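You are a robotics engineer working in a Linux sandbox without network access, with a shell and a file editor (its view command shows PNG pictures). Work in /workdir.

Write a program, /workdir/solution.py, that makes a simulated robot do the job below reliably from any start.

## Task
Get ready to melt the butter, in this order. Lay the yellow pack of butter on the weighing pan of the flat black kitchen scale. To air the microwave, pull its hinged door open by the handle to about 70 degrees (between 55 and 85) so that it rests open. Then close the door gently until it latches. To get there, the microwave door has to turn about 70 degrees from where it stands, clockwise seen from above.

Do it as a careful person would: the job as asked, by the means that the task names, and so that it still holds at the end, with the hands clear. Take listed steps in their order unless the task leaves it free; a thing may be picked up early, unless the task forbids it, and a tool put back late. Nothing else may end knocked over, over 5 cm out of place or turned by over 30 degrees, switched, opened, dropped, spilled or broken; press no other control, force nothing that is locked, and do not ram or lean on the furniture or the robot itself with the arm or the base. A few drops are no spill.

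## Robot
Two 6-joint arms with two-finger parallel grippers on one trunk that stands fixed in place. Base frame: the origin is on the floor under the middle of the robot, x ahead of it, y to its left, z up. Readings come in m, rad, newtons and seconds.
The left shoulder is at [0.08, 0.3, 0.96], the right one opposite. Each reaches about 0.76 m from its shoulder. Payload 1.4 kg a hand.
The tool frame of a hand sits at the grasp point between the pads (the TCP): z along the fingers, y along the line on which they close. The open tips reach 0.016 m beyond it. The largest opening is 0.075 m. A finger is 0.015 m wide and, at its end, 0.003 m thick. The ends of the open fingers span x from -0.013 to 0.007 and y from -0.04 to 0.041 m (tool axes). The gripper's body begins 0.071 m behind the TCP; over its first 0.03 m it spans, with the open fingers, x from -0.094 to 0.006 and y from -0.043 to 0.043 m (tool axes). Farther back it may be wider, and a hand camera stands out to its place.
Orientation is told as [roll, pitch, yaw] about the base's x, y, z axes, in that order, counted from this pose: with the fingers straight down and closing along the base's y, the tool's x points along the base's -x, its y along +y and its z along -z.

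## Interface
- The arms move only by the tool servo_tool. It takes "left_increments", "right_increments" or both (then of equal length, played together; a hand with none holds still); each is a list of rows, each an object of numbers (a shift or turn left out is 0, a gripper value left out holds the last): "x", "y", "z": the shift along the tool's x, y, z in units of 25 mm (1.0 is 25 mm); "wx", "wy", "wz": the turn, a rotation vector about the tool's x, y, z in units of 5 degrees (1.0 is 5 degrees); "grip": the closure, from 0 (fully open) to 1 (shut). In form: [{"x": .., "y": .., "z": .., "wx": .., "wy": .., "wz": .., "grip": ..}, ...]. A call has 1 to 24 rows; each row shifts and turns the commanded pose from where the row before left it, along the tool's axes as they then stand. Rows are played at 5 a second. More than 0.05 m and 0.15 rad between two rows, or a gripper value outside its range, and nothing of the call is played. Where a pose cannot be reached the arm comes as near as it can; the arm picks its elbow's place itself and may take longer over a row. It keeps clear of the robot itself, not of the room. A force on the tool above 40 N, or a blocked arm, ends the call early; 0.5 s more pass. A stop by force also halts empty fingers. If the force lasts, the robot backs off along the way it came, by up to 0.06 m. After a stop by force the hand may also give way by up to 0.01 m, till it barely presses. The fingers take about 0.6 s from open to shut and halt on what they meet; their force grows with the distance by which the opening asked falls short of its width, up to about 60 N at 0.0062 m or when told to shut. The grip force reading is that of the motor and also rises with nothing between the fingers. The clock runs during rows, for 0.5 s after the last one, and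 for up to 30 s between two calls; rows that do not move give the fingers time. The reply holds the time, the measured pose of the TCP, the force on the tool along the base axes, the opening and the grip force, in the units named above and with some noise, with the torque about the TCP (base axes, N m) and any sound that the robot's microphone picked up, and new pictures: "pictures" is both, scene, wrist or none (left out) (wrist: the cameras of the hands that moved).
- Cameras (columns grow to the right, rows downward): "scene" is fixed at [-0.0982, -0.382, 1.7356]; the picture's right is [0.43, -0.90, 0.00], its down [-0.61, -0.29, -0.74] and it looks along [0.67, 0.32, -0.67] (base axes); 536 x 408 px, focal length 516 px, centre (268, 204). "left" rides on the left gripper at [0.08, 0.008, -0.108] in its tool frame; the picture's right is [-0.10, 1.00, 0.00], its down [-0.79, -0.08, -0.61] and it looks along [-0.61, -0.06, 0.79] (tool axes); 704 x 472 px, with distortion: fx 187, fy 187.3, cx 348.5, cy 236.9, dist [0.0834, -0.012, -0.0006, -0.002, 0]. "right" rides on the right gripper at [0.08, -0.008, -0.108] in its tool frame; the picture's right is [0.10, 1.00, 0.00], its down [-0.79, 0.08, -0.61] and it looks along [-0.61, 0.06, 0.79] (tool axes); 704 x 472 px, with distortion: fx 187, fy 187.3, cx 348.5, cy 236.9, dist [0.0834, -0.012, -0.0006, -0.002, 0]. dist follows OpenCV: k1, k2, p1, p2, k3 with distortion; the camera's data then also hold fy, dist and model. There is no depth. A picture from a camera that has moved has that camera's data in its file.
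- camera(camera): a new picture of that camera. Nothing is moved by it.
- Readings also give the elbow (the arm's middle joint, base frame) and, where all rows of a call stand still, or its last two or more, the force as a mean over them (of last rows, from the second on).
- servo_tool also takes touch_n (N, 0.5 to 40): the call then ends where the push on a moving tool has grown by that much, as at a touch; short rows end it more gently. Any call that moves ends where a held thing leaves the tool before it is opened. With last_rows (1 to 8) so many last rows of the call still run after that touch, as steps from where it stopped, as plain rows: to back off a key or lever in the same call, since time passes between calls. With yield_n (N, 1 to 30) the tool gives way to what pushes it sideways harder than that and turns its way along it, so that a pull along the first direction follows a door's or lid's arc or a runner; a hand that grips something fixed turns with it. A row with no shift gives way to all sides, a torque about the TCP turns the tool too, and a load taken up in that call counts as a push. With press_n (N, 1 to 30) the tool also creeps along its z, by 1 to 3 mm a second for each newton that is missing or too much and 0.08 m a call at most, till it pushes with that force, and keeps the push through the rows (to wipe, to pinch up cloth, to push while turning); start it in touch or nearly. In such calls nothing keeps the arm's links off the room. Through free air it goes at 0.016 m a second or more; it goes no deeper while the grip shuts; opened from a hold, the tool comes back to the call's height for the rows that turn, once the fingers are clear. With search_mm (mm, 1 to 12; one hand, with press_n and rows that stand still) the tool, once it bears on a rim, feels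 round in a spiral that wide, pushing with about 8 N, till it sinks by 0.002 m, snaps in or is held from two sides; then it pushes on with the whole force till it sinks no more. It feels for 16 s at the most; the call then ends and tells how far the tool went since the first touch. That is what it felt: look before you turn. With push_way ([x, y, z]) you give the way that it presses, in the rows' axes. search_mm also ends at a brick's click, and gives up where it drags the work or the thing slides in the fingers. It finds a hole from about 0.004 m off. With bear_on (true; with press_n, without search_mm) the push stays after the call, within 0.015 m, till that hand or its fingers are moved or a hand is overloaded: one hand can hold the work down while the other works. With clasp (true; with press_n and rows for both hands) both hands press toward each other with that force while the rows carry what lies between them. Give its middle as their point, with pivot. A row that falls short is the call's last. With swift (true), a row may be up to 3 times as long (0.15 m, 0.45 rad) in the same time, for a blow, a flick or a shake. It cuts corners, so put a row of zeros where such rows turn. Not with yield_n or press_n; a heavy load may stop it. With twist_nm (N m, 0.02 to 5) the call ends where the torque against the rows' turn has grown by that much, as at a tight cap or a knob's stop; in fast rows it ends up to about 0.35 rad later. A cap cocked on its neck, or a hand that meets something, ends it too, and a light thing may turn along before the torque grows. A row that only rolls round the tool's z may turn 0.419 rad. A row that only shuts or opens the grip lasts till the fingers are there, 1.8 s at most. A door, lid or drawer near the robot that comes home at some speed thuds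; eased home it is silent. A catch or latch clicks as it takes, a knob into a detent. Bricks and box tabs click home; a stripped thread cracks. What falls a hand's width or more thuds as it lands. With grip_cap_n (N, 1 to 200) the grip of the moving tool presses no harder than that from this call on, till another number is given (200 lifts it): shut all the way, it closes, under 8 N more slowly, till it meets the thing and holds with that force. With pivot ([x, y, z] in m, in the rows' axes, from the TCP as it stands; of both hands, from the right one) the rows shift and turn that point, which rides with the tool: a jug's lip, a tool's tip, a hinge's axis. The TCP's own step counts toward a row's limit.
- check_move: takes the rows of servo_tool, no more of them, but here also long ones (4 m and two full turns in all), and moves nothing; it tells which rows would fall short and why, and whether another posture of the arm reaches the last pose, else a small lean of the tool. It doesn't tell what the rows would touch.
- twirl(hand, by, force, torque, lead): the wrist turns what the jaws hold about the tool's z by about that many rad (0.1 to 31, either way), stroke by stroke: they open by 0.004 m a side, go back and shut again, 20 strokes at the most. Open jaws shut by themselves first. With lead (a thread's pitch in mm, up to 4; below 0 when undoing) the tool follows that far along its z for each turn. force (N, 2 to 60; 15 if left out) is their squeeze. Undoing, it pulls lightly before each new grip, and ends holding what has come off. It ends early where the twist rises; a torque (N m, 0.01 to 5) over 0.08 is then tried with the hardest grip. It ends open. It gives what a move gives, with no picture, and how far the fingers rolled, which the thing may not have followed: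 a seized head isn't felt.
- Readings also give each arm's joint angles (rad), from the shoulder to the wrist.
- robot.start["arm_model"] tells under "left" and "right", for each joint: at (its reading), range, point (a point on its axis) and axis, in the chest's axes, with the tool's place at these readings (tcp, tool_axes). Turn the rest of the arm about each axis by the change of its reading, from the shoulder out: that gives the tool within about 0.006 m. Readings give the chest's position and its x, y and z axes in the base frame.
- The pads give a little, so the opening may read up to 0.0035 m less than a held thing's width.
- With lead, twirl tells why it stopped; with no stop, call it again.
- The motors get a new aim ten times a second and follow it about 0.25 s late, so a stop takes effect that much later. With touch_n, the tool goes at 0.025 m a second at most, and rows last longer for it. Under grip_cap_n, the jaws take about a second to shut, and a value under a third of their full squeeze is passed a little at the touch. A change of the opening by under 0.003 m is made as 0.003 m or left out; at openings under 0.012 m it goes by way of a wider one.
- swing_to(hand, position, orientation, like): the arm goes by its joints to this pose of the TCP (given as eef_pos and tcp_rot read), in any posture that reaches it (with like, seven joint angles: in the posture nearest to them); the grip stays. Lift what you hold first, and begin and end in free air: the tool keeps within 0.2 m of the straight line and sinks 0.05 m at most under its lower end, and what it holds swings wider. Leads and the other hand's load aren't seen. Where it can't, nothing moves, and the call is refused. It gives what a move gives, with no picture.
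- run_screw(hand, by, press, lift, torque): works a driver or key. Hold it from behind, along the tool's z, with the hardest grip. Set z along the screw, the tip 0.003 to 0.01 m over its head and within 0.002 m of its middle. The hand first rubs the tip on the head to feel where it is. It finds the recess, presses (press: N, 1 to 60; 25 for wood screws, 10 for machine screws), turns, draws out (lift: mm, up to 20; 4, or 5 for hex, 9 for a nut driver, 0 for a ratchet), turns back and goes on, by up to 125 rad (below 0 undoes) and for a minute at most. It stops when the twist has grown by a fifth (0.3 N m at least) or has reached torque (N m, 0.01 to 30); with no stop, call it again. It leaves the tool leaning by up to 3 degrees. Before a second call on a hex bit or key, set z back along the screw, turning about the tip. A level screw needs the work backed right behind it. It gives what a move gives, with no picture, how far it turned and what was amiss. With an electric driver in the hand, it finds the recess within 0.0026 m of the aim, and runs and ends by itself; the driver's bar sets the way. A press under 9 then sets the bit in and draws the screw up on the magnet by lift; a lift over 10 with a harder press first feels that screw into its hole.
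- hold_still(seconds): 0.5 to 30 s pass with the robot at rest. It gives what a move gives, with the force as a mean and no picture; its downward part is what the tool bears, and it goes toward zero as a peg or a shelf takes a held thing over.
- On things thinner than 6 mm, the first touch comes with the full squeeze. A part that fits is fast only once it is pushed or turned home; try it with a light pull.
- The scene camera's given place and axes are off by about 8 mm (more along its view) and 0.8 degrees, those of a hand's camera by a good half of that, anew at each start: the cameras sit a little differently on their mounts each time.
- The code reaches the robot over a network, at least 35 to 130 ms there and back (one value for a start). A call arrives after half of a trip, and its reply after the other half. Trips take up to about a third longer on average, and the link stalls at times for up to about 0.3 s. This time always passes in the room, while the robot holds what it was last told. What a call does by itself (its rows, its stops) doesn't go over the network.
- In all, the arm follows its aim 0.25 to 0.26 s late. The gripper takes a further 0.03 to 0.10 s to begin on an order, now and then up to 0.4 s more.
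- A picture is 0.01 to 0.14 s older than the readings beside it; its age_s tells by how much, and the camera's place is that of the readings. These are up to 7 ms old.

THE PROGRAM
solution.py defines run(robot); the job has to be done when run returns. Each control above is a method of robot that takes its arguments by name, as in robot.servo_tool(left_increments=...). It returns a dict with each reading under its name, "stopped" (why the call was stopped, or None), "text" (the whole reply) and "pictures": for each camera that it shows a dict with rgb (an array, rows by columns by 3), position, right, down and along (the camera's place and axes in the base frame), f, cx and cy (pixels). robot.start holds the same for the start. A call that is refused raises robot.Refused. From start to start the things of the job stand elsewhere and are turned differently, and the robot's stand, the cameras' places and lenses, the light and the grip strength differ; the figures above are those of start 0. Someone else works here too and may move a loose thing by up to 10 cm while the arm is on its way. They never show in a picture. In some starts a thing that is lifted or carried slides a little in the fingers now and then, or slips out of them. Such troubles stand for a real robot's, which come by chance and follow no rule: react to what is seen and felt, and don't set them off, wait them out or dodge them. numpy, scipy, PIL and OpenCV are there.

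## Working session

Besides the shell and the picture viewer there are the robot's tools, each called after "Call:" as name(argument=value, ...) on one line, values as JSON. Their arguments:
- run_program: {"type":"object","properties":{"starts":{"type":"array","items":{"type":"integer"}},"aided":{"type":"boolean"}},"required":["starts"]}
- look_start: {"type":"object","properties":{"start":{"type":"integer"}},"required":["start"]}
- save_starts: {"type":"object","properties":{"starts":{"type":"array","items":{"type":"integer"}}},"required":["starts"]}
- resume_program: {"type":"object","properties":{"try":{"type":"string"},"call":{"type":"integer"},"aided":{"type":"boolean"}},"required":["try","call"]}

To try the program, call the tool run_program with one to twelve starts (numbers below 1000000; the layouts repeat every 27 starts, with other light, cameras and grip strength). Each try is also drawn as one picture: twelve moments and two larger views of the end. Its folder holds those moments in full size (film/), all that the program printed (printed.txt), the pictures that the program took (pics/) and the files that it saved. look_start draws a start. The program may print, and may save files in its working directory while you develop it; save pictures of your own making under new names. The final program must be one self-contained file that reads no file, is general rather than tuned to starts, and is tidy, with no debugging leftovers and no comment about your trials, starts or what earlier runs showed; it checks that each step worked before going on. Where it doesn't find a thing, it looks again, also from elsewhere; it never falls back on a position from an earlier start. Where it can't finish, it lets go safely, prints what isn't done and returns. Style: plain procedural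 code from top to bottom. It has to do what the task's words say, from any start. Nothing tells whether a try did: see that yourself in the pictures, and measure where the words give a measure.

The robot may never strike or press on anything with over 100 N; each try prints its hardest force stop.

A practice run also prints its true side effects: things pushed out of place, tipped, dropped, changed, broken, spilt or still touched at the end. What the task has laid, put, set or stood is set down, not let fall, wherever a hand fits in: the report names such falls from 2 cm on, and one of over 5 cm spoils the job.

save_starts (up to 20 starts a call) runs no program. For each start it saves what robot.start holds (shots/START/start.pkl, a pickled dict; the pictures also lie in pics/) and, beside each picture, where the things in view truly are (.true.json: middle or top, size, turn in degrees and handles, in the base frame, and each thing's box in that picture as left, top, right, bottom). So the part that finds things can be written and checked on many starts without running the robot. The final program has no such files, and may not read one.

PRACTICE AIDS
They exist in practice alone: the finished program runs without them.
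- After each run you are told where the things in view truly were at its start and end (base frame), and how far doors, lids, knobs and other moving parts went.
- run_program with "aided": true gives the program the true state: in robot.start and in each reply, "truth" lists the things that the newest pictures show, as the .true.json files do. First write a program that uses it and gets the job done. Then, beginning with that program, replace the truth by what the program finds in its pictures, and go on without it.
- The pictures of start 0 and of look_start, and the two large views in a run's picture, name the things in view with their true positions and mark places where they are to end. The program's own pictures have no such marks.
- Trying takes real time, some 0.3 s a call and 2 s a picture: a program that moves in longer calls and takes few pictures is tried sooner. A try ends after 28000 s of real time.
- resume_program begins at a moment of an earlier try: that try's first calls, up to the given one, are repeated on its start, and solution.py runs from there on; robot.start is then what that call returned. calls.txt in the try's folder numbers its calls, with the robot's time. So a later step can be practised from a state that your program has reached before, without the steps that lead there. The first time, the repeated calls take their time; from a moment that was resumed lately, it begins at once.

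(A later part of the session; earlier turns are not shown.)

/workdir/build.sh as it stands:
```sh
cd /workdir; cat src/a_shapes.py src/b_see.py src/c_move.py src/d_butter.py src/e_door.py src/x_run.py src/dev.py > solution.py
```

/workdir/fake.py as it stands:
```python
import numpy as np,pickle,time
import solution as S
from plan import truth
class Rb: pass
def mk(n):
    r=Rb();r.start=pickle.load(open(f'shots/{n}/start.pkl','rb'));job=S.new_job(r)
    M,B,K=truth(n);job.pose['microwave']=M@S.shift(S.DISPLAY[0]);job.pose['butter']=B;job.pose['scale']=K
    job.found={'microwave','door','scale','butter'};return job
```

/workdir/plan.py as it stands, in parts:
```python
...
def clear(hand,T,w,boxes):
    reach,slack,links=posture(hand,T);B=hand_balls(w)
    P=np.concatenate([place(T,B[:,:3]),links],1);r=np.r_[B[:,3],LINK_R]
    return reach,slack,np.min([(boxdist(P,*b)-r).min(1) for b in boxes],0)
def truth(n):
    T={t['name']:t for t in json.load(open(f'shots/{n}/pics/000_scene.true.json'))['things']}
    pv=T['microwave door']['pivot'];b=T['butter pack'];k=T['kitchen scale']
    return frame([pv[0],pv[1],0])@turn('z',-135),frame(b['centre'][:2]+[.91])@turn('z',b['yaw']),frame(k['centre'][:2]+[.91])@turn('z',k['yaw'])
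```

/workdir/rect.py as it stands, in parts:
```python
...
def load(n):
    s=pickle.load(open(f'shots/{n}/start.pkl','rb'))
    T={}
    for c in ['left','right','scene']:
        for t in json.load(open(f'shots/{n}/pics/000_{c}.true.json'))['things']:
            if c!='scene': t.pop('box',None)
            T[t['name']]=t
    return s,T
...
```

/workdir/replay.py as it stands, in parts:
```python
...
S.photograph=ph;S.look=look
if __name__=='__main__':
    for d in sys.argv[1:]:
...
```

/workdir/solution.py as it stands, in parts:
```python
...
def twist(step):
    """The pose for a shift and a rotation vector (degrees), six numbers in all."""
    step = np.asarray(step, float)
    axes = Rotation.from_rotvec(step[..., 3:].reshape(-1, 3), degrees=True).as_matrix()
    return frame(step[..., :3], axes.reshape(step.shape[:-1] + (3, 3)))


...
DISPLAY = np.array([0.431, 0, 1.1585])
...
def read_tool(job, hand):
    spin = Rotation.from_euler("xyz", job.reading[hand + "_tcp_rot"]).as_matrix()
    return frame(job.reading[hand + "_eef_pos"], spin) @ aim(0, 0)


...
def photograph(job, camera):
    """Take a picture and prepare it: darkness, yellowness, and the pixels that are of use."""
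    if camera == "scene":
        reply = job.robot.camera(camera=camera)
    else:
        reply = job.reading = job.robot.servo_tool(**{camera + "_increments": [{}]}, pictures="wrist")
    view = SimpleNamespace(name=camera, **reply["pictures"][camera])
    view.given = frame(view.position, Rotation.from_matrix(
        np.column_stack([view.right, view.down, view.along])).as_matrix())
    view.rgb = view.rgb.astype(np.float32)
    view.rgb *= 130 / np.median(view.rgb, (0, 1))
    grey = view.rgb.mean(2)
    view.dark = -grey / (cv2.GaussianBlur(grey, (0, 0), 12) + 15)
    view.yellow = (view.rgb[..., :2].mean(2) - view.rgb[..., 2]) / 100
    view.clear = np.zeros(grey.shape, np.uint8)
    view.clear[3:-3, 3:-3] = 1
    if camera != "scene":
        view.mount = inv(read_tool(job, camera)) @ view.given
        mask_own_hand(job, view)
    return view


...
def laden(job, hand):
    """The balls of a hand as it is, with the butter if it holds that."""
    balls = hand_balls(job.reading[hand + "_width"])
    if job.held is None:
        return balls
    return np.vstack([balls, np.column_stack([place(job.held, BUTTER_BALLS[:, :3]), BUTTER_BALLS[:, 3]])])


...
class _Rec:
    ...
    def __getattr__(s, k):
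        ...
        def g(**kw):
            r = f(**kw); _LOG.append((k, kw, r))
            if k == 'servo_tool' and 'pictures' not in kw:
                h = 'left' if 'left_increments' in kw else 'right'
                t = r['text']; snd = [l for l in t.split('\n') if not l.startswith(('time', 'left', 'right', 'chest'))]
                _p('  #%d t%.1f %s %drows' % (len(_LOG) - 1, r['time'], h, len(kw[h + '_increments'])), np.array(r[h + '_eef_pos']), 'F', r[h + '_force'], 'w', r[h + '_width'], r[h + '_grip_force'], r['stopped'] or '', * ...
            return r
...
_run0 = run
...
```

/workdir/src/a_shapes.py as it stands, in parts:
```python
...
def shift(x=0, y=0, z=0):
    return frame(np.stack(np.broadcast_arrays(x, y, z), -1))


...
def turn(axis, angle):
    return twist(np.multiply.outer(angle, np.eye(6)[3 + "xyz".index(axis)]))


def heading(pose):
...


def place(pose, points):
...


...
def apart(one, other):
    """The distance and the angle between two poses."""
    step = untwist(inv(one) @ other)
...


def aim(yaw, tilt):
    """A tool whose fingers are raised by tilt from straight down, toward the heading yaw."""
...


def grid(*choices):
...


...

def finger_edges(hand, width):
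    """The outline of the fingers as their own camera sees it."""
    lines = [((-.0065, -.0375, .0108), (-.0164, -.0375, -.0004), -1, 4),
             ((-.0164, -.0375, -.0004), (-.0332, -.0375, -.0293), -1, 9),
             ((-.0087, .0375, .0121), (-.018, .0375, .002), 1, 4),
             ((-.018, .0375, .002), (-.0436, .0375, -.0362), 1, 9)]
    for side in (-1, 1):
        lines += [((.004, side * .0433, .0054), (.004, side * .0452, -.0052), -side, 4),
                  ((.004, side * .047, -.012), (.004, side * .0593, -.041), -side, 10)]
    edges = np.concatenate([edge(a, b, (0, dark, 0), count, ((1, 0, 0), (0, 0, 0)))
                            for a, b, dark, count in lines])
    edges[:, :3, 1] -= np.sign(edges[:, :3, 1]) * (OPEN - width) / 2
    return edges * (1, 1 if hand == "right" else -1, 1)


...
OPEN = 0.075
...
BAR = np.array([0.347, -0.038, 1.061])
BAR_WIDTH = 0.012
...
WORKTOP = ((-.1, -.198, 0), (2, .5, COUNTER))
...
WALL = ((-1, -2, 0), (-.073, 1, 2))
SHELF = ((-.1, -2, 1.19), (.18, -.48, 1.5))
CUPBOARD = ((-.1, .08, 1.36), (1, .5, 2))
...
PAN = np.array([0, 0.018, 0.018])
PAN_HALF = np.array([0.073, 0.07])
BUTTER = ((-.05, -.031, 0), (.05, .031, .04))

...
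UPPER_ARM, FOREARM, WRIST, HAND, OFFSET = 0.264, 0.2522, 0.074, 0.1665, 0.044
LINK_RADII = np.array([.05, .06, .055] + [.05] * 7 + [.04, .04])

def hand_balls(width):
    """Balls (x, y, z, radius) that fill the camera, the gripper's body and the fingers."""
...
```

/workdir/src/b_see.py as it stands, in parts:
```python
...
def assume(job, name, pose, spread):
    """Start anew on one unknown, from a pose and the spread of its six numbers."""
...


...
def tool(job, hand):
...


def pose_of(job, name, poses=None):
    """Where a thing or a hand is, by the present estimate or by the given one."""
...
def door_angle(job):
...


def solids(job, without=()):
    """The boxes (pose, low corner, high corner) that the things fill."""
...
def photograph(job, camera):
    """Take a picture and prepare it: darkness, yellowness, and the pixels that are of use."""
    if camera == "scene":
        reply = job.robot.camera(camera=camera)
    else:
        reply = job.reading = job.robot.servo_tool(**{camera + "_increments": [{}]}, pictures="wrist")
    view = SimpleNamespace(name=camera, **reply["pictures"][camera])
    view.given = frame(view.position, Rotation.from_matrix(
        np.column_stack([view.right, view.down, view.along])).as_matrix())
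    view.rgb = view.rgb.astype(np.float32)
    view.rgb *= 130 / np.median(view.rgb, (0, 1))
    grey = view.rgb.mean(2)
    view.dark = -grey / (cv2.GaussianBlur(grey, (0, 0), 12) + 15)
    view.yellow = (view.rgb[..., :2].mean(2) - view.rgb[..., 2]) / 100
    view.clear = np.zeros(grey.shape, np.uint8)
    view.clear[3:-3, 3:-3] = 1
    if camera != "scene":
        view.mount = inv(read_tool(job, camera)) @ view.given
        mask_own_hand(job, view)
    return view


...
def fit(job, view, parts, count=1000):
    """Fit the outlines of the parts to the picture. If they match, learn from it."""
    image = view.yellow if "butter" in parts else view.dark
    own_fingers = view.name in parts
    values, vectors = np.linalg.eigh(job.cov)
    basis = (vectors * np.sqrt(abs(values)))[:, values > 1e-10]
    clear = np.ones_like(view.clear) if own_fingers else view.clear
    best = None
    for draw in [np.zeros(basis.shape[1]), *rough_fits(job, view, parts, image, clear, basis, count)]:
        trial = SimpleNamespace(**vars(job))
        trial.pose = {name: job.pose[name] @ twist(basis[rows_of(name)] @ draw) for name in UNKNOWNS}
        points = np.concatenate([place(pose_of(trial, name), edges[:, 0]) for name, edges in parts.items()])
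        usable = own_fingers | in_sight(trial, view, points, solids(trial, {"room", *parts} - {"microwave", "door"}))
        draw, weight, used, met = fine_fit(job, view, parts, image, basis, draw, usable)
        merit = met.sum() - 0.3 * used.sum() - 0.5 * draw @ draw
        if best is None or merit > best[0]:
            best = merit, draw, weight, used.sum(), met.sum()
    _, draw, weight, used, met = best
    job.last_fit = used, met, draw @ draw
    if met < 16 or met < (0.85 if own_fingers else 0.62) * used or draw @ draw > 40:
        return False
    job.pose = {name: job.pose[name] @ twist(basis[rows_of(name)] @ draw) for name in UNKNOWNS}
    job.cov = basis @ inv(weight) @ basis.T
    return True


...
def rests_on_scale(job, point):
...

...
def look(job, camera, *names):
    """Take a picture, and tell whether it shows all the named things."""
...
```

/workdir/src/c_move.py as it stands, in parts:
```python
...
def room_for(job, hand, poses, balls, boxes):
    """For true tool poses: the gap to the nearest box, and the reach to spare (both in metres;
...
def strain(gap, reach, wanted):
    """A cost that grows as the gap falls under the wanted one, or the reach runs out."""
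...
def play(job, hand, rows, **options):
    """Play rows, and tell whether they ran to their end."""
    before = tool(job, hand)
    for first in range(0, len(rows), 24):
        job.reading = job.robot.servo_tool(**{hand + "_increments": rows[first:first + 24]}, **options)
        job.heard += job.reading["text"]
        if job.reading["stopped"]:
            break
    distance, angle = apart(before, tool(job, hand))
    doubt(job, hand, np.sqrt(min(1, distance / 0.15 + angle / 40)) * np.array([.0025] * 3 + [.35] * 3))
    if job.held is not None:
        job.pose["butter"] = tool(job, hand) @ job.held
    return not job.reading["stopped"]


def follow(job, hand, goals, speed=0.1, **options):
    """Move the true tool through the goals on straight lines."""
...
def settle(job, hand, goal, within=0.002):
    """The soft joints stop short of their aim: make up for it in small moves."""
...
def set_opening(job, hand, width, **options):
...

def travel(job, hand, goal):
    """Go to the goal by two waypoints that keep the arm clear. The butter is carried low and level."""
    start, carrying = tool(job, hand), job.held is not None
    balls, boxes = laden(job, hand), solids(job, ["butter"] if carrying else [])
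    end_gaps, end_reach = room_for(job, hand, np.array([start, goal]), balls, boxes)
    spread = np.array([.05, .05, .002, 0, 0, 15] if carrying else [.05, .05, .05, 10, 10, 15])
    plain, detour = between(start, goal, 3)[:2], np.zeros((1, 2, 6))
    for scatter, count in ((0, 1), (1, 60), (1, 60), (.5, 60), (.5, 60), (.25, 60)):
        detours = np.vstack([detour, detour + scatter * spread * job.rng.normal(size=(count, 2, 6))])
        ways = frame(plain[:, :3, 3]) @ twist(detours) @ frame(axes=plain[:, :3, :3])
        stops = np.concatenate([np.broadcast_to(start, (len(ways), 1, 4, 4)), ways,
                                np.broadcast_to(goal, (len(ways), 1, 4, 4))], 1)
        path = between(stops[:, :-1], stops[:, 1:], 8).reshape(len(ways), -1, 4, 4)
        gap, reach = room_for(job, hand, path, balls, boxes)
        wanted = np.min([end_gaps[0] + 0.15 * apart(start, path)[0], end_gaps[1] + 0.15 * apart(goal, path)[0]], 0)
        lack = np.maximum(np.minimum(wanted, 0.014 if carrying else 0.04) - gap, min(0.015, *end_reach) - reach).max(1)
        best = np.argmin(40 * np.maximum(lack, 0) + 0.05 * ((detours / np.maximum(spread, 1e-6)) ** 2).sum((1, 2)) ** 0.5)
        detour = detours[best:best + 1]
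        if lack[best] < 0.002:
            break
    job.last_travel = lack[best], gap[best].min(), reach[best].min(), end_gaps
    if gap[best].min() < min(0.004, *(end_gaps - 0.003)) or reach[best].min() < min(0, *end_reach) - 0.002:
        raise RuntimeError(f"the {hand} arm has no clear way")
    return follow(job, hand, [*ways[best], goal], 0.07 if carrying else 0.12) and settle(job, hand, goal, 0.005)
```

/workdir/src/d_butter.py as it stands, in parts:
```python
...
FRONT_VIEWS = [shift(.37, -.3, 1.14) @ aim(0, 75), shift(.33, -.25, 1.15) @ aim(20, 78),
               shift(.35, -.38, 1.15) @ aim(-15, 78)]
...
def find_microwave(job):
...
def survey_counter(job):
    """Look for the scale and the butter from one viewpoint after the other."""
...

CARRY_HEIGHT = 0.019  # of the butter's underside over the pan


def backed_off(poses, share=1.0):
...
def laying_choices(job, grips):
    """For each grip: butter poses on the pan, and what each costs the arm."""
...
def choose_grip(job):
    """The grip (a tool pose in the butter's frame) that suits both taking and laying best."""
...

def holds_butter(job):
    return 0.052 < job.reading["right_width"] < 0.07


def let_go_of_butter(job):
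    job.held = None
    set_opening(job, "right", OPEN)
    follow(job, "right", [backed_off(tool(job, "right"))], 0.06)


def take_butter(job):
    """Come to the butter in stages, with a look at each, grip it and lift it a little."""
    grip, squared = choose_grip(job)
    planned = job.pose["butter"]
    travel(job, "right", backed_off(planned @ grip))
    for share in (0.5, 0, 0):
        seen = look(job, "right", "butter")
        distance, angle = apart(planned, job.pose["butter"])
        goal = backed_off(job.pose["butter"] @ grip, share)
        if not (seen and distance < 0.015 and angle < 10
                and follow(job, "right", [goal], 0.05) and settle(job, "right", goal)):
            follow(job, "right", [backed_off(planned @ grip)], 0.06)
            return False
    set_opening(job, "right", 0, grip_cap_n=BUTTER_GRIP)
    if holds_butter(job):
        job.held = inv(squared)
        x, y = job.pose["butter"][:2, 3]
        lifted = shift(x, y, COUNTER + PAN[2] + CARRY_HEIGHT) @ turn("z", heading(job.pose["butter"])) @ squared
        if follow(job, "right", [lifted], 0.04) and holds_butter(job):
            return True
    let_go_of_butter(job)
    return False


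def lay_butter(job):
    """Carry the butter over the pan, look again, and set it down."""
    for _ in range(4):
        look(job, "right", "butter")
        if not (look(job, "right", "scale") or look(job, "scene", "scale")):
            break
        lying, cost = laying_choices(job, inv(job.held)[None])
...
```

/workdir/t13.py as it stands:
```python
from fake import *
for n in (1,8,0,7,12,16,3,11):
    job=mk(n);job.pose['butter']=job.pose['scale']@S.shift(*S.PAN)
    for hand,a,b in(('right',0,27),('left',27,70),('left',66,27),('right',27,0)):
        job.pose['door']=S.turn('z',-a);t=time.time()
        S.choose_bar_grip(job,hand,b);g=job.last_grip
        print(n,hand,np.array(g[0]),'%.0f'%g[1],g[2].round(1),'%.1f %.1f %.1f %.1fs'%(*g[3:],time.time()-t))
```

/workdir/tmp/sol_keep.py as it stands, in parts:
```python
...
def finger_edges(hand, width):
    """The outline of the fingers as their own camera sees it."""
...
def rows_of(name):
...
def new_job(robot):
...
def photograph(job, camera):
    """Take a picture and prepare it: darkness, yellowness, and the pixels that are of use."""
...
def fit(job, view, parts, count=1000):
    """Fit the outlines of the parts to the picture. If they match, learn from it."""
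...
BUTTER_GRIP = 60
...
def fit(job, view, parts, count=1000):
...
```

```bash
cd /workdir; cat > t18.py <<'E'
from fake import *
import sys
def one(reply,hand):
    r=Rb();r.start=reply;r.servo_tool=lambda **k:reply;job=S.new_job(r)
    v=S.photograph(job,hand);parts={hand:S.finger_edges(hand,reply[hand+'_width'])}
    out=[]
    ff=S.fine_fit
    def spy(job,view,parts,image,basis,draw,usable):
        x=ff(job,view,parts,image,basis,draw,usable);out.append((x[3].sum()-.5*x[0]@x[0],x[3].sum(),(basis[S.rows_of(hand+' camera')]@x[0])[:3]*1000));return x
    S.fine_fit=spy;S.fit(job,v,parts,500);S.fine_fit=ff
    return max(out,key=lambda o:o[0])[1:]
for d in sys.argv[1:]:
    log=pickle.load(open(d+'/log.pkl','rb'))
    for hand in('right','left'):
        print(d,hand,'; '.join('%d w%.0f %d %s'%(i,r[hand+'_width']*1000,(o:=one(r,hand))[0],o[1].round(1)) for i,(k,kw,r) in enumerate(log) if hand in r.get('pictures',{})))
E
python t18.py runs/007_start8 runs/008_start8 runs/006_start1 runs/006_start11
```

```text
runs/007_start8 right 0 w75 54 [ 3.  -7.1  1.3]; 3 w75 54 [ 2.9 -7.3  1.3]; 5 w75 54 [ 3.  -7.8  1.7]; 8 w75 54 [ 2.9 -7.4  1.5]; 14 w75 54 [ 2.8 -7.4  1.6]; 19 w75 41 [ 3.1 -7.3  1.7]; 23 w62 38 [ 3.1 -7.6  2.5]; 24 w62 38 [ 3.  -7.6  2.5]; 29 w62 38 [ 2.9 -8.1  2.1]; 30 w62 38 [ 2.9 -8.1  2.1]; 34 w75 54 [ 3.  -7.5  1.7]
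runs/007_start8 left 0 w75 42 [-0.3  1.3  5.4]
runs/008_start8 right 0 w75 54 [ 3.  -7.1  1.3]; 3 w75 54 [ 2.9 -7.3  1.3]; 5 w75 54 [ 3.  -7.8  1.6]; 8 w75 49 [ 2.7 -7.3  0.9]; 12 w36 48 [ 2.6 -8.2  1.5]; 20 w75 53 [ 2.6 -7.4  1.1]; 23 w75 54 [ 2.6 -7.2  1.1]; 66 w75 54 [ 2.6 -7.5  1.2]; 69 w36 46 [ 2.5 -7.6  0.8]; 77 w75 50 [ 2.8 -7.2  0.9]
runs/008_start8 left 0 w75 42 [-0.3  1.3  5.4]; 25 w75 41 [-0.8  1.4  5.4]; 30 w36 40 [-1.3  1.3  3.2]; 43 w75 54 [-1.   1.1  6.3]; 48 w75 54 [-1.   1.1  6.1]; 52 w36 40 [-1.5  1.   3. ]; 62 w75 44 [-1.3  1.2  5.8]
runs/006_start1 right 0 w75 50 [-4.6 -0.6 -6.5]; 2 w75 54 [-4.7 -0.2 -6.5]; 4 w75 54 [-4.5 -0.4 -6.4]
runs/006_start1 left 0 w75 41 [ 3.  -3.6 -3.7]
runs/006_start11 right 0 w75 54 [-0.3  3.4  2.6]; 2 w75 54 [-0.2  3.2  1.9]; 4 w75 54 [-0.5  3.3  2.3]
runs/006_start11 left 0 w75 44 [-1.9  0.6  7.8]
```

```bash
cd /workdir; cat > t19.py <<'E'
from fake import *
import sys
def one(reply,hand,seed,count):
    r=Rb();r.start=reply;r.servo_tool=lambda **k:reply;job=S.new_job(r);job.rng=np.random.default_rng(seed)
    v=S.photograph(job,hand);parts={hand:S.finger_edges(hand,reply[hand+'_width'])}
    out=[]
    ff=S.fine_fit
    def spy(job,view,parts,image,basis,draw,usable):
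        x=ff(job,view,parts,image,basis,draw,usable);out.append((x[3].sum()-.5*x[0]@x[0],x[3].sum(),(basis[S.rows_of(hand+' camera')]@x[0])[:3]*1000));return x
    S.fine_fit=spy;S.fit(job,v,parts,count);S.fine_fit=ff
    return max(out,key=lambda o:o[0])[1:]
for n in range(40):
    s=pickle.load(open(f'shots/{n}/start.pkl','rb'));line=[]
    for hand in('right','left'):
        o=[one(s,hand,k,c) for k,c in enumerate((500,500,2000,2000))]
        line.append('%s %s d%s'%(np.array([x[0] for x in o]),o[-1][1].round(1),np.array([np.linalg.norm(x[1]-o[-1][1]) for x in o[:3]]).round(1)))
    print(n,*line)
E
python t19.py
```

```text
0 [54 54 54 54] [ 0.4 -0.5 -3.5] d[0. 0. 0.] [42 42 42 42] [-3.2  2.9 -5.4] d[0. 0. 0.]
1 [50 50 50 50] [-4.6 -0.6 -6.5] d[0. 0. 0.] [41 41 41 41] [ 3.  -3.6 -3.7] d[0. 0. 0.]
2 [54 54 54 54] [-2.4  1.2 -4.7] d[0. 0. 0.] [40 33 40 33] [-0.6 -0.4 -2.7] d[8.5 0.  8.5]
3 [54 54 54 54] [-3.6 -0.9  2. ] d[0. 0. 0.] [45 45 45 45] [ 3.2 -3.1  1.9] d[0. 0. 0.]
4 [54 54 54 54] [ 1.1  1.4 -3.4] d[0. 0. 0.] [33 33 40 40] [6.2 2.8 5.7] d[7.7 7.7 0. ]
5 [53 53 53 53] [-0.2  0.7  2.1] d[0. 0. 0.] [43 43 43 43] [-4.8  0.6  4.7] d[0. 0. 0.]
6 [47 47 47 47] [-2.   0.6 -4.7] d[0. 0. 0.] [44 44 44 44] [ 0.7 -1.6 -7.4] d[0. 0. 0.]
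7 [54 54 54 54] [4.3 4.5 0.7] d[0. 0. 0.] [46 46 46 46] [ 0.6  3.2 -5.3] d[0. 0. 0.]
8 [54 54 54 54] [ 3.  -7.1  1.3] d[0. 0. 0.] [42 42 42 42] [-0.3  1.3  5.4] d[0. 0. 0.]
9 [54 54 54 54] [-1.8 -1.7 -3.2] d[0. 0. 0.] [42 42 42 42] [1.3 4.1 4.5] d[0. 0. 0.]
10 [54 54 54 54] [1.2 0.3 2.9] d[0. 0. 0.] [39 39 39 39] [ 0.2 -4.1 -3.3] d[0. 0. 0.]
11 [54 54 54 54] [-0.3  3.4  2.6] d[0. 0. 0.] [44 44 44 44] [-1.9  0.6  7.8] d[0. 0. 0.]
12 [24 24 24 24] [ 1.8  1.  -4.3] d[0. 0. 0.] [42 42 42 42] [ 1.8 -3.5 -0.9] d[0. 0. 0.]
13 [52 52 52 52] [ 1.6 -1.9  2.1] d[0. 0. 0.] [43 43 43 43] [-4.   0.7  0.8] d[0. 0. 0.]
14 [54 54 54 54] [-2.5 -1.7  0. ] d[0. 0. 0.] [42 42 42 42] [-5.7 -0.5 -1.5] d[0. 0. 0.]
15 [54 54 54 54] [ 0.7 -1.2 -7.3] d[0. 0. 0.] [44 44 44 44] [-1.7  3.6  2.4] d[0. 0. 0.]
16 [54 54 54 54] [-2.3  1.7 -0.1] d[0. 0. 0.] [44 44 44 44] [-4.9  3.6  2.3] d[0. 0. 0.]
17 [54 54 54 54] [-2.5 -0.8  4.4] d[0. 0. 0.] [45 45 45 45] [ 1.8 -0.4  8.1] d[0. 0. 0.]
18 [50 50 50 50] [ 0.4 -1.7  5.7] d[0. 0. 0.] [33 33 33 33] [2.3 1.3 1.1] d[0. 0. 0.]
19 [54 54 54 54] [-0.7  7.7  8.1] d[0. 0. 0.] [46 46 46 46] [ 2.9 -1.2  0.9] d[0. 0. 0.]
20 [42 42 42 42] [-2.  -4.3 -3.5] d[0. 0. 0.] [38 38 38 38] [2.6 0.6 3.2] d[0. 0. 0.]
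21 [53 53 53 53] [-1.5 -1.7 -2.2] d[0. 0. 0.] [44 44 44 44] [-2.  -2.8  2.8] d[0. 0. 0.]
22 [53 53 53 53] [6.3 1.5 2.9] d[0. 0. 0.] [42 42 42 42] [-0.5 -2.1 -8.1] d[0. 0. 0.]
23 [54 54 54 54] [ 1.1 -0.7  4.6] d[0. 0. 0.] [44 44 44 44] [-0.7 -2.2  3.3] d[0. 0. 0.]
24 [54 54 54 54] [-3.2  1.4 -6.3] d[0. 0. 0.] [44 44 44 44] [0.6 2.3 7.1] d[0. 0. 0.]
25 [54 54 54 54] [ 2.2  0.5 -4.9] d[0. 0. 0.] [44 44 44 44] [1.3 0.8 6.9] d[0. 0. 0.]
26 [54 54 54 54] [-2.7  0.9  2.9] d[0. 0. 0.] [40 40 40 40] [ 0.8 -2.7 -2.2] d[0. 0. 0.]
27 [54 54 54 54] [-1.8 -1.5  2.6] d[0. 0. 0.] [43 43 43 43] [-2.8 -0.9 -6.3] d[0. 0. 0.]
28 [52 52 52 52] [-1.5  5.5  0.9] d[0. 0. 0.] [40 40 40 40] [-2.4 -4.4 -5.4] d[0. 0. 0.]
29 [52 52 52 52] [ 0.1  3.2 -2.6] d[0. 0. 0.] [43 43 43 43] [ 0.2  3.5 -6.1] d[0. 0. 0.]
30 [54 54 54 54] [-3.1 -3.  -8.3] d[0. 0. 0.] [29 29 29 29] [-0.3  0.6 -4.3] d[0. 0. 0.]
31 [54 54 54 54] [ 0.6 -3.6 -4.2] d[0. 0. 0.] [42 42 42 42] [ 0.8  2.6 -2.4] d[0. 0. 0.]
32 [53 53 53 53] [ 0.7 -1.2 -3.5] d[0. 0. 0.] [42 42 42 42] [ 1.6  0.4 -0.6] d[0. 0. 0.]
33 [50 50 50 50] [ 3.3 -4.4  1.4] d[0. 0. 0.] [45 45 45 45] [ 0.7 -4.3 -0.5] d[0. 0. 0.]
34 [50 50 50 50] [ 7.3 -2.7 -5.9] d[0. 0. 0.] [44 44 44 44] [ 0.2  2.  -5.8] d[0. 0. 0.]
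35 [54 54 54 54] [ 2.6  0.8 -0.2] d[0. 0. 0.] [43 43 43 43] [ 0.2 -1.8 -1.5] d[0. 0. 0.]
36 [51 51 51 51] [-1.3 -4.1 -3.9] d[0. 0. 0.] [43 43 43 43] [-0.4  2.6  0.9] d[0. 0. 0.]
37 [54 54 54 54] [ 2.6 -0.5  5.9] d[0. 0. 0.] [41 41 41 41] [1.5 5.1 4.1] d[0. 0. 0.]
38 [54 54 54 54] [-0.2  3.7  6.7] d[0. 0. 0.] [44 44 44 44] [4.4 0.8 4.5] d[0. 0. 0.]
39 [54 54 54 54] [-5.2 -0.4 -6.2] d[0. 0. 0.] [42 42 42 42] [-2.  -7.  -1.8] d[0. 0. 0.]
```

```bash
cd /workdir; python - <<'E'
s=open('src/a_shapes.py').read()
s=s.replace("LINK_RADII = np.array([.05, .06, .055] + [.05] * 7 + [.04, .04])","LINK_RADII = np.array([.05, .06, .065, .065, .063, .058, .054, .05, .047, .045, .04, .04])")
s=s.replace("SHELF = ((-.1, -2, 1.19), (.18, -.48, 1.5))","SHELF = ((-.1, -2, 1.185), (.187, -.475, 1.5))")
s=s.replace("def finger_edges(hand, width):","def finger_edges(hand):").replace('"""The outline of the fingers as their own camera sees it."""','"""The outline of the open fingers as their own camera sees it."""')
s=s.replace("    edges[:, :3, 1] -= np.sign(edges[:, :3, 1]) * (OPEN - width) / 2\n","")
s=s.replace("PAN_HALF = np.array([0.073, 0.07])\n","")
open('src/a_shapes.py','w').write(s)
s=open('src/b_see.py').read()
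s=s.replace("(0.85 if own_fingers else 0.62)","(0.7 if own_fingers else 0.62)")
s=s.replace("""    if camera != "scene":
        fit(job, view, {camera: finger_edges(camera, job.reading[camera + "_width"])}, 500)""","""    if camera != "scene" and job.reading[camera + "_width"] > OPEN - 0.002:
        fit(job, view, {camera: finger_edges(camera)})""")
open('src/b_see.py','w').write(s)
s=open('src/c_move.py').read()
s=s.replace('''    """Play rows, and tell whether they ran to their end."""
    before = tool(job, hand)
''','''    """Play rows, and tell whether they ran to their end with the arm touching nothing."""
    before, told = tool(job, hand), len(job.heard)
''')
s=s.replace('''    return not job.reading["stopped"]
''','''    return not job.reading["stopped"] and "leant on" not in job.heard[told:]
''')
s=s.replace('''def travel(job, hand, goal):
    """Go to the goal by two waypoints that keep the arm clear. The butter is carried low and level."""
''','''def overhang(job, poses):
    """How far the held butter would be out toward the counter's edge, where it must not fall."""
    return WORKTOP[0][1] + 0.04 - (inv(pose_of(job, "microwave")) @ poses @ job.held)[..., 1, 3]


def travel(job, hand, goal):
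    """Go to the goal by two waypoints that keep the arm clear. The butter is carried low and level."""
''')
s=s.replace('''        best = np.argmin(40''','''        if carrying:
            lack = np.maximum(lack, overhang(job, path).max(1) - max(0, overhang(job, start)))
        best = np.argmin(40''')
open('src/c_move.py','w').write(s)

s=open('src/d_butter.py').read()
a=s.index('def holds_butter');
s=s[:a]+'''def holds_butter(job):
    return job.held is not None and 0.052 < job.reading["right_width"] < 0.07


def level_at(job, height):
    """The tool pose that holds the butter level where it is, with its underside at that height."""
    butter = tool(job, "right") @ job.held
    return shift(*butter[:2, 3], height) @ turn("z", heading(butter)) @ inv(job.held)


def set_butter_down(job):
    """Lower the butter onto what is under it, open the fingers and draw back."""
    ground = job.pose["scale"][2, 3] + PAN[2] * rests_on_scale(job, job.pose["butter"][:3, 3])
    for _ in range(3):
        if holds_butter(job) and job.pose["butter"][2, 3] > ground + 0.001:
            follow(job, "right", [level_at(job, ground - 0.002)], 0.02)
    job.held = None
    set_opening(job, "right", OPEN)
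    follow(job, "right", [backed_off(tool(job, "right"))], 0.06)
    x, y = job.pose["butter"][:2, 3]
    assume(job, "butter", shift(x, y, ground) @ turn("z", heading(job.pose["butter"])), [.005, .005, .002, 0, 0, 4])


def take_butter(job):
    """Come to the butter in stages, with a look before each, grip it and lift it a little."""
    grip, squared = choose_grip(job)
    planned = job.pose["butter"]
    travel(job, "right", backed_off(planned @ grip))
    for share in (0.5, 0):
        seen = look(job, "right", "butter")
        distance, angle = apart(planned, job.pose["butter"])
        goal = backed_off(job.pose["butter"] @ grip, share)
        if not (seen and distance < 0.012 and angle < 8
                and follow(job, "right", [goal], 0.05) and settle(job, "right", goal)):
            follow(job, "right", [backed_off(planned @ grip)], 0.06)
            return False
    set_opening(job, "right", 0, grip_cap_n=BUTTER_GRIP)
    job.held = inv(squared)
    lifted = level_at(job, job.pose["scale"][2, 3] + PAN[2] + CARRY_HEIGHT)
    if (holds_butter(job) and follow(job, "right", [lifted], 0.04)
            and settle(job, "right", lifted, 0.004) and holds_butter(job)):
        return True
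    set_butter_down(job)
    return False


def lay_butter(job):
    """Carry the butter until the pictures show it over the pan, and set it down."""
    for _ in range(5):
        look(job, "right", "butter", "scale")
        if not (holds_butter(job) and ("scale" in job.seen or look(job, "scene", "scale") or off_pan(job) > 0.05)):
            break
        lying, cost = laying_choices(job, inv(job.held)[None])
        distance, angle = apart(job.pose["butter"], shift(z=CARRY_HEIGHT) @ lying)
        best = np.argmin(cost[0] + angle / 40 + distance / 0.05)
        if distance[best] < 0.007 and angle[best] < 10:
            break
        if not travel(job, "right", shift(z=CARRY_HEIGHT) @ lying[best] @ inv(job.held)):
            break
    set_butter_down(job)


def off_pan(job):
    """How far the butter's underside is from the middle of the pan; a tilt counts too."""
    pose = shift(*-PAN) @ inv(job.pose["scale"]) @ job.pose["butter"]
    return max(norm(pose[:3, 3]), 0.2 * norm(pose[:2, 2]))


def weigh_butter(job):
    survey_counter(job)
    for _ in range(10):
        if off_pan(job) < 0.022:
            return
        if take_butter(job):
            lay_butter(job)
        if not look(job, "right", "scale", "butter"):
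            survey_counter(job)
    raise RuntimeError("the butter does not come to lie on the pan")


'''
s=s.replace("CARRY_HEIGHT = 0.019  # of the butter's underside over the pan\n","CARRY_HEIGHT = 0.019  # of the butter's underside over the pan\nBUTTER_GRIP = 30  # newtons\n")
open('src/d_butter.py','w').write(s)
E
cat > src/e_door.py <<'E'
# ---------------------------------------------------------------- the door

# Neither arm reaches the handle all along its arc, so the door changes hands on the way.
HANDOVER, AIRING = 27, 70
BAR_OPENING = 0.034
BAR_GRIP = 40  # newtons
PARKED = {"right": FRONT_VIEWS[0], "left": shift(.28, .22, .88) @ aim(-20, 10)}


def find_door(job, hand):
    """Measure the door's angle with this hand's camera, or else with the others."""
    last, row = job.pose["door"], rows_of("door").stop - 1
    for camera, spread in ((hand, 1.5), (hand, 12), ("scene", 12), ("right", 25), ("left", 25)):
        assume(job, "door", last, [0, 0, 0, 0, 0, spread])
        if look(job, camera, "microwave") and job.cov[row, row] < 0.7:
            return door_angle(job)
    raise RuntimeError("the door is not to be seen")


def on_bar(job, angle, grip):
    """The tool at the handle with the door at that angle. It keeps its heading all along the arc."""
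    return pose_of(job, "microwave") @ turn("z", -angle) @ shift(*BAR[:2]) @ turn("z", angle) @ grip


def choose_bar_grip(job, hand, target):
    """The grip on the bar, and the angle at or a little short of the target, with the most room."""
    yaw, pitch, height, short = grid(np.arange(-20, 66, 3), (0, 8, 15), (1.025, 1.045, 1.065, 1.09), (0, .004, .008))
    grips = shift(z=height) @ aim(90 + yaw, 90 + pitch) @ shift(z=-short)
    ends = np.arange(60, target + 1, 2) if target == AIRING else np.array([target])
    balls, held, free = hand_balls(BAR_OPENING), [], []
    for angle in np.append(np.linspace(door_angle(job), ends[0], 4)[:-1], ends):
        turned = SimpleNamespace(**{**vars(job), "pose": {**job.pose, "door": turn("z", -angle)}})
        poses = on_bar(job, angle, grips) @ shift(z=-np.array([[0], [0.05], [0.1]]))
        costs = strain(*room_for(job, hand, poses, balls, solids(turned, ["handle"])), 0.012)
        held.append(costs[0])
        free.append(costs[1:].max(0))
    cost = np.maximum.accumulate(held)[3:] + free[0] + free[3:] + (target - ends[:, None]) / 4
    cost += pitch / 15 + short / 0.006 + abs(height - BAR[2]) / 0.06
    end, best = np.unravel_index(cost.argmin(), cost.shape)
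    job.last_grip = [v[best] for v in (yaw, pitch, height, short)], ends[end], np.array(held)[:, best], free[0][best], free[3 + end][best], cost.min()
    return grips[best], ends[end]


def holds_bar(job, hand):
    return abs(job.reading[hand + "_width"] - BAR_WIDTH) < 0.005


def take_bar(job, hand, grip):
    """Come to the handle in stages, with a look before each, and grip it."""
    travel(job, hand, on_bar(job, door_angle(job), grip) @ shift(z=-0.1))
    for back in (0.045, 0):
        goal = on_bar(job, find_door(job, hand), grip) @ shift(z=-back)
        set_opening(job, hand, BAR_OPENING)
        if not (follow(job, hand, [goal], 0.05) and settle(job, hand, goal, 0.003)):
            return False
    set_opening(job, hand, 0, grip_cap_n=BAR_GRIP)
    return holds_bar(job, hand)


def lead_door(job, hand, grip, target, speed):
    """Lead the gripped handle along its arc, and note where the door has got to."""
    start = door_angle(job)
    arc = on_bar(job, np.linspace(start, target, int(abs(target - start) / 2.5) + 2)[1:], grip)
    went = follow(job, hand, arc, speed) and holds_bar(job, hand)
    x, y, _ = place(inv(pose_of(job, "microwave")) @ tool(job, hand) @ inv(grip), [(0, 0, grip[2, 3])])[0]
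    assume(job, "door", turn("z", np.degrees(np.arctan2(y, x) - np.arctan2(BAR[1], BAR[0]))), [0] * 5 + [1])
    return went


def swing_door(job, hand, target):
    """Take the door by its handle, turn it to the target angle, let go and see where it stands."""
    grip, target = choose_bar_grip(job, hand, target)
    way = np.sign(target - door_angle(job))
    if take_bar(job, hand, grip) and lead_door(job, hand, grip, target - 4 * way, 0.04):
        job.heard = ""
        for _ in range(5):
            if not lead_door(job, hand, grip, target or -1, 0.015):
                lead_door(job, hand, grip, door_angle(job) - 2 * way, 0.015)
                break
            if "click" in job.heard or (target and way * (target - door_angle(job)) < 0.7):
                break
    set_opening(job, hand, BAR_OPENING)
    follow(job, hand, [tool(job, hand) @ shift(z=-0.09)], 0.05)
    set_opening(job, hand, OPEN)
    find_door(job, hand)


def air_microwave(job):
    look(job, "left")
    for _ in range(7):
        if door_angle(job) < HANDOVER - 5:
            swing_door(job, "right", HANDOVER)
            continue
        travel(job, "right", PARKED["right"])
        swing_door(job, "left", AIRING)
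        first = door_angle(job)
        job.robot.hold_still(seconds=4)
        if abs(find_door(job, "left") - first) < 2 and 57 < door_angle(job) < 83:
            return
    raise RuntimeError("the door does not rest open")


def shut_microwave(job):
    for _ in range(7):
        if door_angle(job) > HANDOVER + 5:
            swing_door(job, "left", HANDOVER)
            continue
        travel(job, "left", PARKED["left"])
        swing_door(job, "right", 0)
        if "click" in job.heard and abs(door_angle(job)) < 1.2:
            return
    raise RuntimeError("the door was not heard to latch")


E
cat > src/x_run.py <<'E'
# ---------------------------------------------------------------- the job

def let_go(job):
    """Put down or release whatever the hands hold, and draw them back from it."""
    if job.held is not None:
        set_butter_down(job)
    for hand in ("right", "left"):
        if job.reading[hand + "_width"] < OPEN - 0.005:
            set_opening(job, hand, BAR_OPENING)
            follow(job, hand, [tool(job, hand) @ shift(z=-0.06)], 0.05)


def run(robot):
    job = new_job(robot)
    to_do = ["lay the butter on the scale", "open the microwave's door", "shut the door"]
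    try:
        find_microwave(job)
        for step in (weigh_butter, air_microwave, shut_microwave):
            step(job)
            to_do.pop(0)
        to_do.append("see that the butter is still on the pan")
        weigh_butter(job)
        print("Done: the butter is on the scale, and the microwave is aired and latched.")
    except (RuntimeError, robot.Refused) as trouble:
        let_go(job)
        print(f"Not done: {'; '.join(to_do)} ({trouble}).")
E
sh build.sh; python t13.py
```

```text
1 right [16.     0.     1.065  0.   ] 27 [0. 0. 0. 0.] 0.0 0.0 0.1 1.3s
1 left [19.     0.     1.025  0.   ] 62 [  0.    0.    0.    0.    0.3   1.2   7.7 119.9 138. ] 0.0 0.0 2.9 3.7s
1 left [22.     8.     1.045  0.008] 27 [0.6 0.  0.  0. ] 0.0 0.0 2.7 1.7s
1 right [16.     0.     1.065  0.   ] 0 [0. 0. 0. 0.] 0.0 0.0 0.1 1.4s
8 right [10.     0.     1.065  0.   ] 27 [0. 0. 0. 0.] 0.0 0.0 0.1 1.4s
8 left [19.     0.     1.025  0.   ] 62 [  0.    0.    0.    0.    0.3   2.9 111.  124.2 141.7] 0.0 0.0 2.9 3.6s
8 left [25.     0.     1.025  0.008] 27 [1.5 0.  0.  0. ] 0.0 0.0 3.4 1.6s
8 right [10.     0.     1.065  0.   ] 0 [0. 0. 0. 0.] 0.0 0.0 0.1 1.4s
0 right [16.     0.     1.065  0.   ] 27 [0. 0. 0. 0.] 0.0 0.0 0.1 1.3s
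0 left [16.     0.     1.025  0.   ] 66 [  0.    0.    0.    0.    0.    0.1   0.4   1.8 109.4] 0.0 0.0 2.0 3.5s
0 left [16.     0.     1.025  0.   ] 27 [0.4 0.  0.  0. ] 0.0 0.0 1.0 1.6s
0 right [16.     0.     1.065  0.   ] 0 [0. 0. 0. 0.] 0.0 0.0 0.1 1.4s
7 right [10.     0.     1.065  0.   ] 27 [0. 0. 0. 0.] 0.0 0.0 0.1 1.5s
7 left [16.     0.     1.025  0.   ] 66 [  0.    0.    0.    0.    0.    0.1   0.4   2.6 110. ] 0.0 0.0 2.0 3.7s
7 left [16.     0.     1.025  0.   ] 27 [0.4 0.  0.  0. ] 0.0 0.0 1.0 1.6s
7 right [10.     0.     1.065  0.   ] 0 [0. 0. 0. 0.] 0.0 0.0 0.1 1.4s
12 right [16.     0.     1.065  0.   ] 27 [0. 0. 0. 0.] 0.0 0.0 0.1 1.4s
12 left [10.     8.     1.045  0.   ] 70 [0.  0.  0.1 0.  0.  0.  0.  0.  0.3] 0.0 0.0 1.1 3.6s
12 left [10.     0.     1.025  0.   ] 27 [0. 0. 0. 0.] 0.0 0.0 0.6 1.8s
12 right [16.     0.     1.065  0.   ] 0 [0. 0. 0. 0.] 0.0 0.0 0.1 1.4s
16 right [13.     0.     1.065  0.   ] 27 [0. 0. 0. 0.] 0.0 0.0 0.1 1.4s
16 left [10.     0.     1.025  0.   ] 70 [0.  0.  0.  0.  0.  0.  0.  0.  0.2] 0.0 0.0 0.8 3.8s
16 left [10.     0.     1.025  0.   ] 27 [0. 0. 0. 0.] 0.0 0.0 0.6 1.8s
16 right [13.     0.     1.065  0.   ] 0 [0. 0. 0. 0.] 0.0 0.0 0.1 1.4s
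3 right [34.     0.     1.065  0.   ] 27 [0. 0. 0. 0.] 0.0 0.0 0.1 1.1s
3 left [4.    0.    1.025 0.   ] 70 [0. 0. 0. 0. 0. 0. 0. 0. 0.] 0.0 0.0 0.6 4.6s
3 left [10.     0.     1.025  0.   ] 27 [0. 0. 0. 0.] 0.0 0.0 0.6 1.8s
3 right [34.     0.     1.065  0.   ] 0 [0. 0. 0. 0.] 0.0 0.0 0.1 1.2s
11 right [52.     8.     1.065  0.008] 27 [1. 0. 0. 0.] 0.0 0.0 2.9 1.0s
11 left [10.     8.     1.045  0.   ] 70 [0.  0.  0.1 0.  0.  0.  0.  0.  0.5] 0.0 0.0 1.3 3.9s
11 left [10.     8.     1.045  0.   ] 27 [0.  0.1 0.1 0. ] 0.0 0.0 0.9 1.6s
11 right [52.     8.     1.065  0.008] 0 [0. 0. 0. 1.] 0.0 0.0 2.9 0.9s
```

```bash
cd /workdir; cat > kinsim.py <<'E'
"""kinematic dry run of the whole program: true state in place of pictures"""
import numpy as np,pickle,sys,time
import solution as S
from plan import truth
from scipy.spatial.transform import Rotation
inv=np.linalg.inv
class Sim:
    class Refused(Exception): pass
    def __init__(s,n,seed,move):
        s.rng=np.random.default_rng(seed);st=pickle.load(open(f'shots/{n}/start.pkl','rb'));st['text']='';st['stopped']=None
        s.start=st;s.M,s.B,s.K=truth(n);s.th=0;s.held=None;s.bar=None
        j=S.new_job(s);s.T={h:S.read_tool(j,h) for h in('left','right')};s.w={h:.075 for h in s.T}
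        s.err={h:S.twist(s.rng.normal(size=6)*([.004]*3+[2.2]*3)) for h in s.T}
        s.worst={};s.phase='';s.maxth=0;s.calls=0
        if move:
            for _ in range(1000):
                a=s.rng.uniform(0,6.3);B=S.shift(*(s.rng.uniform(.03,.1)*np.array([np.cos(a),np.sin(a)])))@s.B@S.turn('z',s.rng.uniform(-15,15))
                c=S.place(inv(s.M)@B,S.grid((-.05,0,.05),(-.031,0,.031),(0,)).T);k=S.place(inv(s.K)@B,S.grid((-.05,0,.05),(-.031,0,.031),(0,)).T)
                if c[:,1].min()>-.21 and not((c[:,0]<.495)&(c[:,1]>-.012)).any() and not((abs(k[:,0])<.09)&(abs(k[:,1])<.115)).any() and c[:,0].max()<.72: s.B=B;break
    def world(s):
        j=S.new_job(s);j.pose.update(microwave=s.M@S.shift(S.DISPLAY[0]),butter=s.B,scale=s.K,door=S.turn('z',-s.th),**s.err);j.found={'microwave','door','scale','butter'};return j
    def hold_still(s,**k): return s.reply()
    def reply(s,text=''):
        r={'text':text,'stopped':None,'time':0}
        for h,T in s.T.items(): r.update({h+'_eef_pos':T[:3,3].tolist(),h+'_tcp_rot':Rotation.from_matrix((T@inv(S.aim(0,0)))[:3,:3]).as_euler('xyz').tolist(),h+'_width':s.w[h],h+'_force':0,h+'_grip_force':0})
        return r
    def servo_tool(s,**k):
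        h='left' if 'left_increments' in k else 'right';text='';s.calls+=1
        for row in k[h+'_increments']:
            s.T[h]=s.T[h]@S.twist(np.array([row.get(a,0) for a in('x','y','z','wx','wy','wz')])*([.025]*3+[5]*3));T=s.T[h]@s.err[h]
            if 'grip' in row:
                s.w[h]=.075*(1-row['grip']);s.held=s.bar=None
                if row['grip']==1:
                    if np.linalg.norm((inv(s.B)@T)[:3,3])<.05: s.w[h]=.0617;s.held=inv(T)@s.B
                    else: s.w[h]=.012;s.bar=inv(T)@s.M@S.turn('z',-s.th)@S.shift(*S.BAR[:2],T[2,3])
            if s.held is not None: s.B=T@s.held
            if s.bar is not None:
                x,y=(inv(s.M)@T@s.bar)[:2,3];th=max(0,np.degrees(np.arctan2(S.BAR[1],S.BAR[0])-np.arctan2(y,x)))
                if s.th>.3>=th: text='click'
                s.th=th;s.maxth=max(s.maxth,th)
            j=s.world();fn=[f.f_code.co_name for f in frames() if f.f_code.co_name in('travel','find_microwave','take_butter','set_butter_down','swing_door')][0]
            wo=['butter'] if s.held is not None or fn in('take_butter','set_butter_down') else ['handle'] if fn=='swing_door' else []
            g,r=S.room_for(j,h,T[None],S.hand_balls(s.w[h]),S.solids(j,wo));key=fn[:6]+h[0]
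            if s.held is not None and fn=='travel':
                key='carry';j.held=s.held;j.reading=s.reply();g,r=S.room_for(j,h,T[None],S.laden(j,h),S.solids(j,wo))
            o=s.worst.get(key,(1,1));s.worst[key]=(min(o[0],g[0]),min(o[1],r[0]))
        return s.reply(text)
def frames():
    f=sys._getframe()
    while f: yield f;f=f.f_back
def look(job,cam,*names):
    s=job.robot;s=getattr(s,'_r',s);w=s.world()
    for k in ('microwave','door',*names)+((cam,) if cam!='scene' and names else ()): job.pose[k]=w.pose[k];job.found.add(k)
    if job.held is not None and 'butter' in names: job.held=inv(S.tool(job,'right'))@s.B
    job.cov*=0;job.seen=set(names);return True
S.look=look
if __name__=='__main__':
    seed,move=int(sys.argv[1]),int(sys.argv[2])
    if move: S.air_microwave=S.shut_microwave=lambda j:None
    for n in map(int,sys.argv[3:]):
        s=Sim(n,seed*100+n,move);t=time.time();print(n,end=' ');S.print=lambda m:print(m[:4] if m[0]=='D' else m,end=' ')
        S._run0(s);print('th %.0f calls %d'%(s.maxth,s.calls),' '.join('%s %.0f/%.0f'%(k,v[0]*1000,v[1]*1000) for k,v in s.worst.items()),'%.0fs'%(time.time()-t),flush=True)
E
export OMP_NUM_THREADS=1 OPENBLAS_NUM_THREADS=1; (python kinsim.py 0 0 $(seq 0 13) > tmp/k1.txt 2>&1 &  python kinsim.py 0 0 $(seq 14 26) > tmp/k2.txt 2>&1; wait); cat tmp/k1.txt tmp/k2.txt
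```

```text
/workdir/solution.py:607: UserWarning: Gimbal lock detected. Setting third angle to zero since it is not possible to uniquely determine all angles.
  job.reading = job.robot.servo_tool(**{hand + "_increments": rows[first:first + 24]}, **options)
0 Done th 66 calls 62 find_mr 38/21 travelr 30/21 take_br 15/63 carry 16/73 set_bur 13/95 swing_r 11/21 travell 15/97 swing_l 9/101 13s
1 Done th 62 calls 61 find_mr 72/21 travelr 40/27 take_br 12/59 carry 16/87 set_bur 11/79 swing_r 11/27 travell -20/60 swing_l 10/84 13s
2 Done th 66 calls 61 find_mr 30/21 travelr 47/23 take_br 14/28 carry 17/48 set_bur 12/125 swing_r 11/23 travell 12/80 swing_l 4/77 12s
3 Done th 70 calls 62 find_mr 37/21 travelr 33/17 take_br 13/-11 carry -3/-7 set_bur 13/64 swing_r 9/23 travell 11/82 swing_l 4/51 12s
4 Done th 66 calls 61 find_mr 38/20 travelr 36/15 take_br 10/22 carry 19/45 set_bur 8/123 swing_r 12/22 travell 11/74 swing_l 9/74 13s
5 Done th 66 calls 61 find_mr 32/21 travelr 46/27 take_br 13/78 carry 19/89 set_bur 11/82 swing_r 12/27 travell 12/87 swing_l 9/83 13s
6 Done th 66 calls 61 find_mr 72/21 travelr 43/20 take_br -6/4 carry 7/12 set_bur 5/59 swing_r 12/22 travell 13/47 swing_l 9/47 13s
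7 Done th 66 calls 61 find_mr 39/21 travelr 43/22 take_br 13/79 carry 19/51 set_bur 11/44 swing_r 13/22 travell 13/96 swing_l 9/50 13s
8 Done th 62 calls 62 find_mr 36/21 travelr 40/20 take_br 13/11 carry 16/17 set_bur 11/25 swing_r 13/24 travell 8/106 swing_l 5/41 12s
9 Done th 62 calls 62 find_mr 38/21 travelr 42/24 take_br 12/49 carry 4/60 set_bur 13/66 swing_r 13/24 travell 8/89 swing_l 10/46 12s
10 Done th 70 calls 61 find_mr 35/21 travelr 46/37 take_br 13/106 carry 19/17 set_bur 11/18 swing_r 7/30 travell 17/82 swing_l 12/60 12s
11 Done th 70 calls 61 find_mr 30/21 travelr 16/39 take_br 13/104 carry 19/22 set_bur 11/21 swing_r 6/6 travell 37/83 swing_l 11/18 10s
12 Done th 70 calls 62 find_mr 32/21 travelr 50/25 take_br 13/20 carry 16/26 set_bur 11/82 swing_r 12/25 travell 5/60 swing_l 11/43 13s
13 Done th 62 calls 62 find_mr 39/21 travelr 41/21 take_br 7/42 carry 12/55 set_bur 10/126 swing_r 12/21 travell 10/40 swing_l 9/40 12s
14 Done th 70 calls 62 find_mr 25/20 travelr 40/18 take_br 9/14 carry 13/23 set_bur 13/129 swing_r 11/24 travell 4/59 swing_l -1/59 13s
/workdir/solution.py:607: UserWarning: Gimbal lock detected. Setting third angle to zero since it is not possible to uniquely determine all angles.
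  job.reading = job.robot.servo_tool(**{hand + "_increments": rows[first:first + 24]}, **options)
15 Done th 62 calls 61 find_mr 38/22 travelr 53/23 take_br 13/89 carry 15/94 set_bur 11/89 swing_r 13/23 travell 9/89 swing_l 10/85 13s
16 Done th 70 calls 61 find_mr 41/21 travelr 44/39 take_br 15/59 carry 17/20 set_bur 13/22 swing_r 11/18 travell 4/82 swing_l 11/50 11s
17 Done th 66 calls 62 find_mr 35/21 travelr 22/22 take_br 15/19 carry 16/25 set_bur 13/29 swing_r 12/22 travell 14/47 swing_l 4/47 12s
18 Done th 62 calls 62 find_mr 35/22 travelr 40/25 take_br 13/121 carry 11/105 set_bur 13/107 swing_r 13/25 travell -18/38 swing_l 8/68 13s
19 Done th 66 calls 61 find_mr 34/21 travelr 39/12 take_br 12/16 carry 17/37 set_bur 8/117 swing_r 12/21 travell 15/46 swing_l 9/57 13s
20 Done th 62 calls 61 find_mr 66/20 travelr 53/24 take_br 13/96 carry 15/99 set_bur 11/90 swing_r 12/24 travell -12/59 swing_l 10/87 13s
21 Done th 66 calls 61 find_mr 33/19 travelr 28/23 take_br 12/37 carry 18/45 set_bur 11/24 swing_r 12/23 travell 13/97 swing_l 9/90 13s
22 Done th 70 calls 61 find_mr 40/20 travelr 16/52 take_br 15/149 carry 19/19 set_bur 13/20 swing_r 7/5 travell 15/82 swing_l 11/6 11s
23 Done th 66 calls 61 find_mr 37/21 travelr 44/20 take_br 13/23 carry 17/16 set_bur 11/16 swing_r 13/21 travell 13/60 swing_l 7/54 13s
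24 Done th 70 calls 61 find_mr 27/22 travelr 40/42 take_br 10/41 carry 7/41 set_bur 12/20 swing_r 7/23 travell 14/79 swing_l 12/58 11s
25 Done th 66 calls 61 find_mr 32/21 travelr 38/17 take_br 12/5 carry 17/23 set_bur 10/88 swing_r 13/26 travell 11/91 swing_l 3/51 12s
26 Done th 62 calls 61 find_mr 31/21 travelr 45/21 take_br 13/73 carry 15/57 set_bur 11/42 swing_r 12/21 travell -16/39 swing_l 10/73 13s
```

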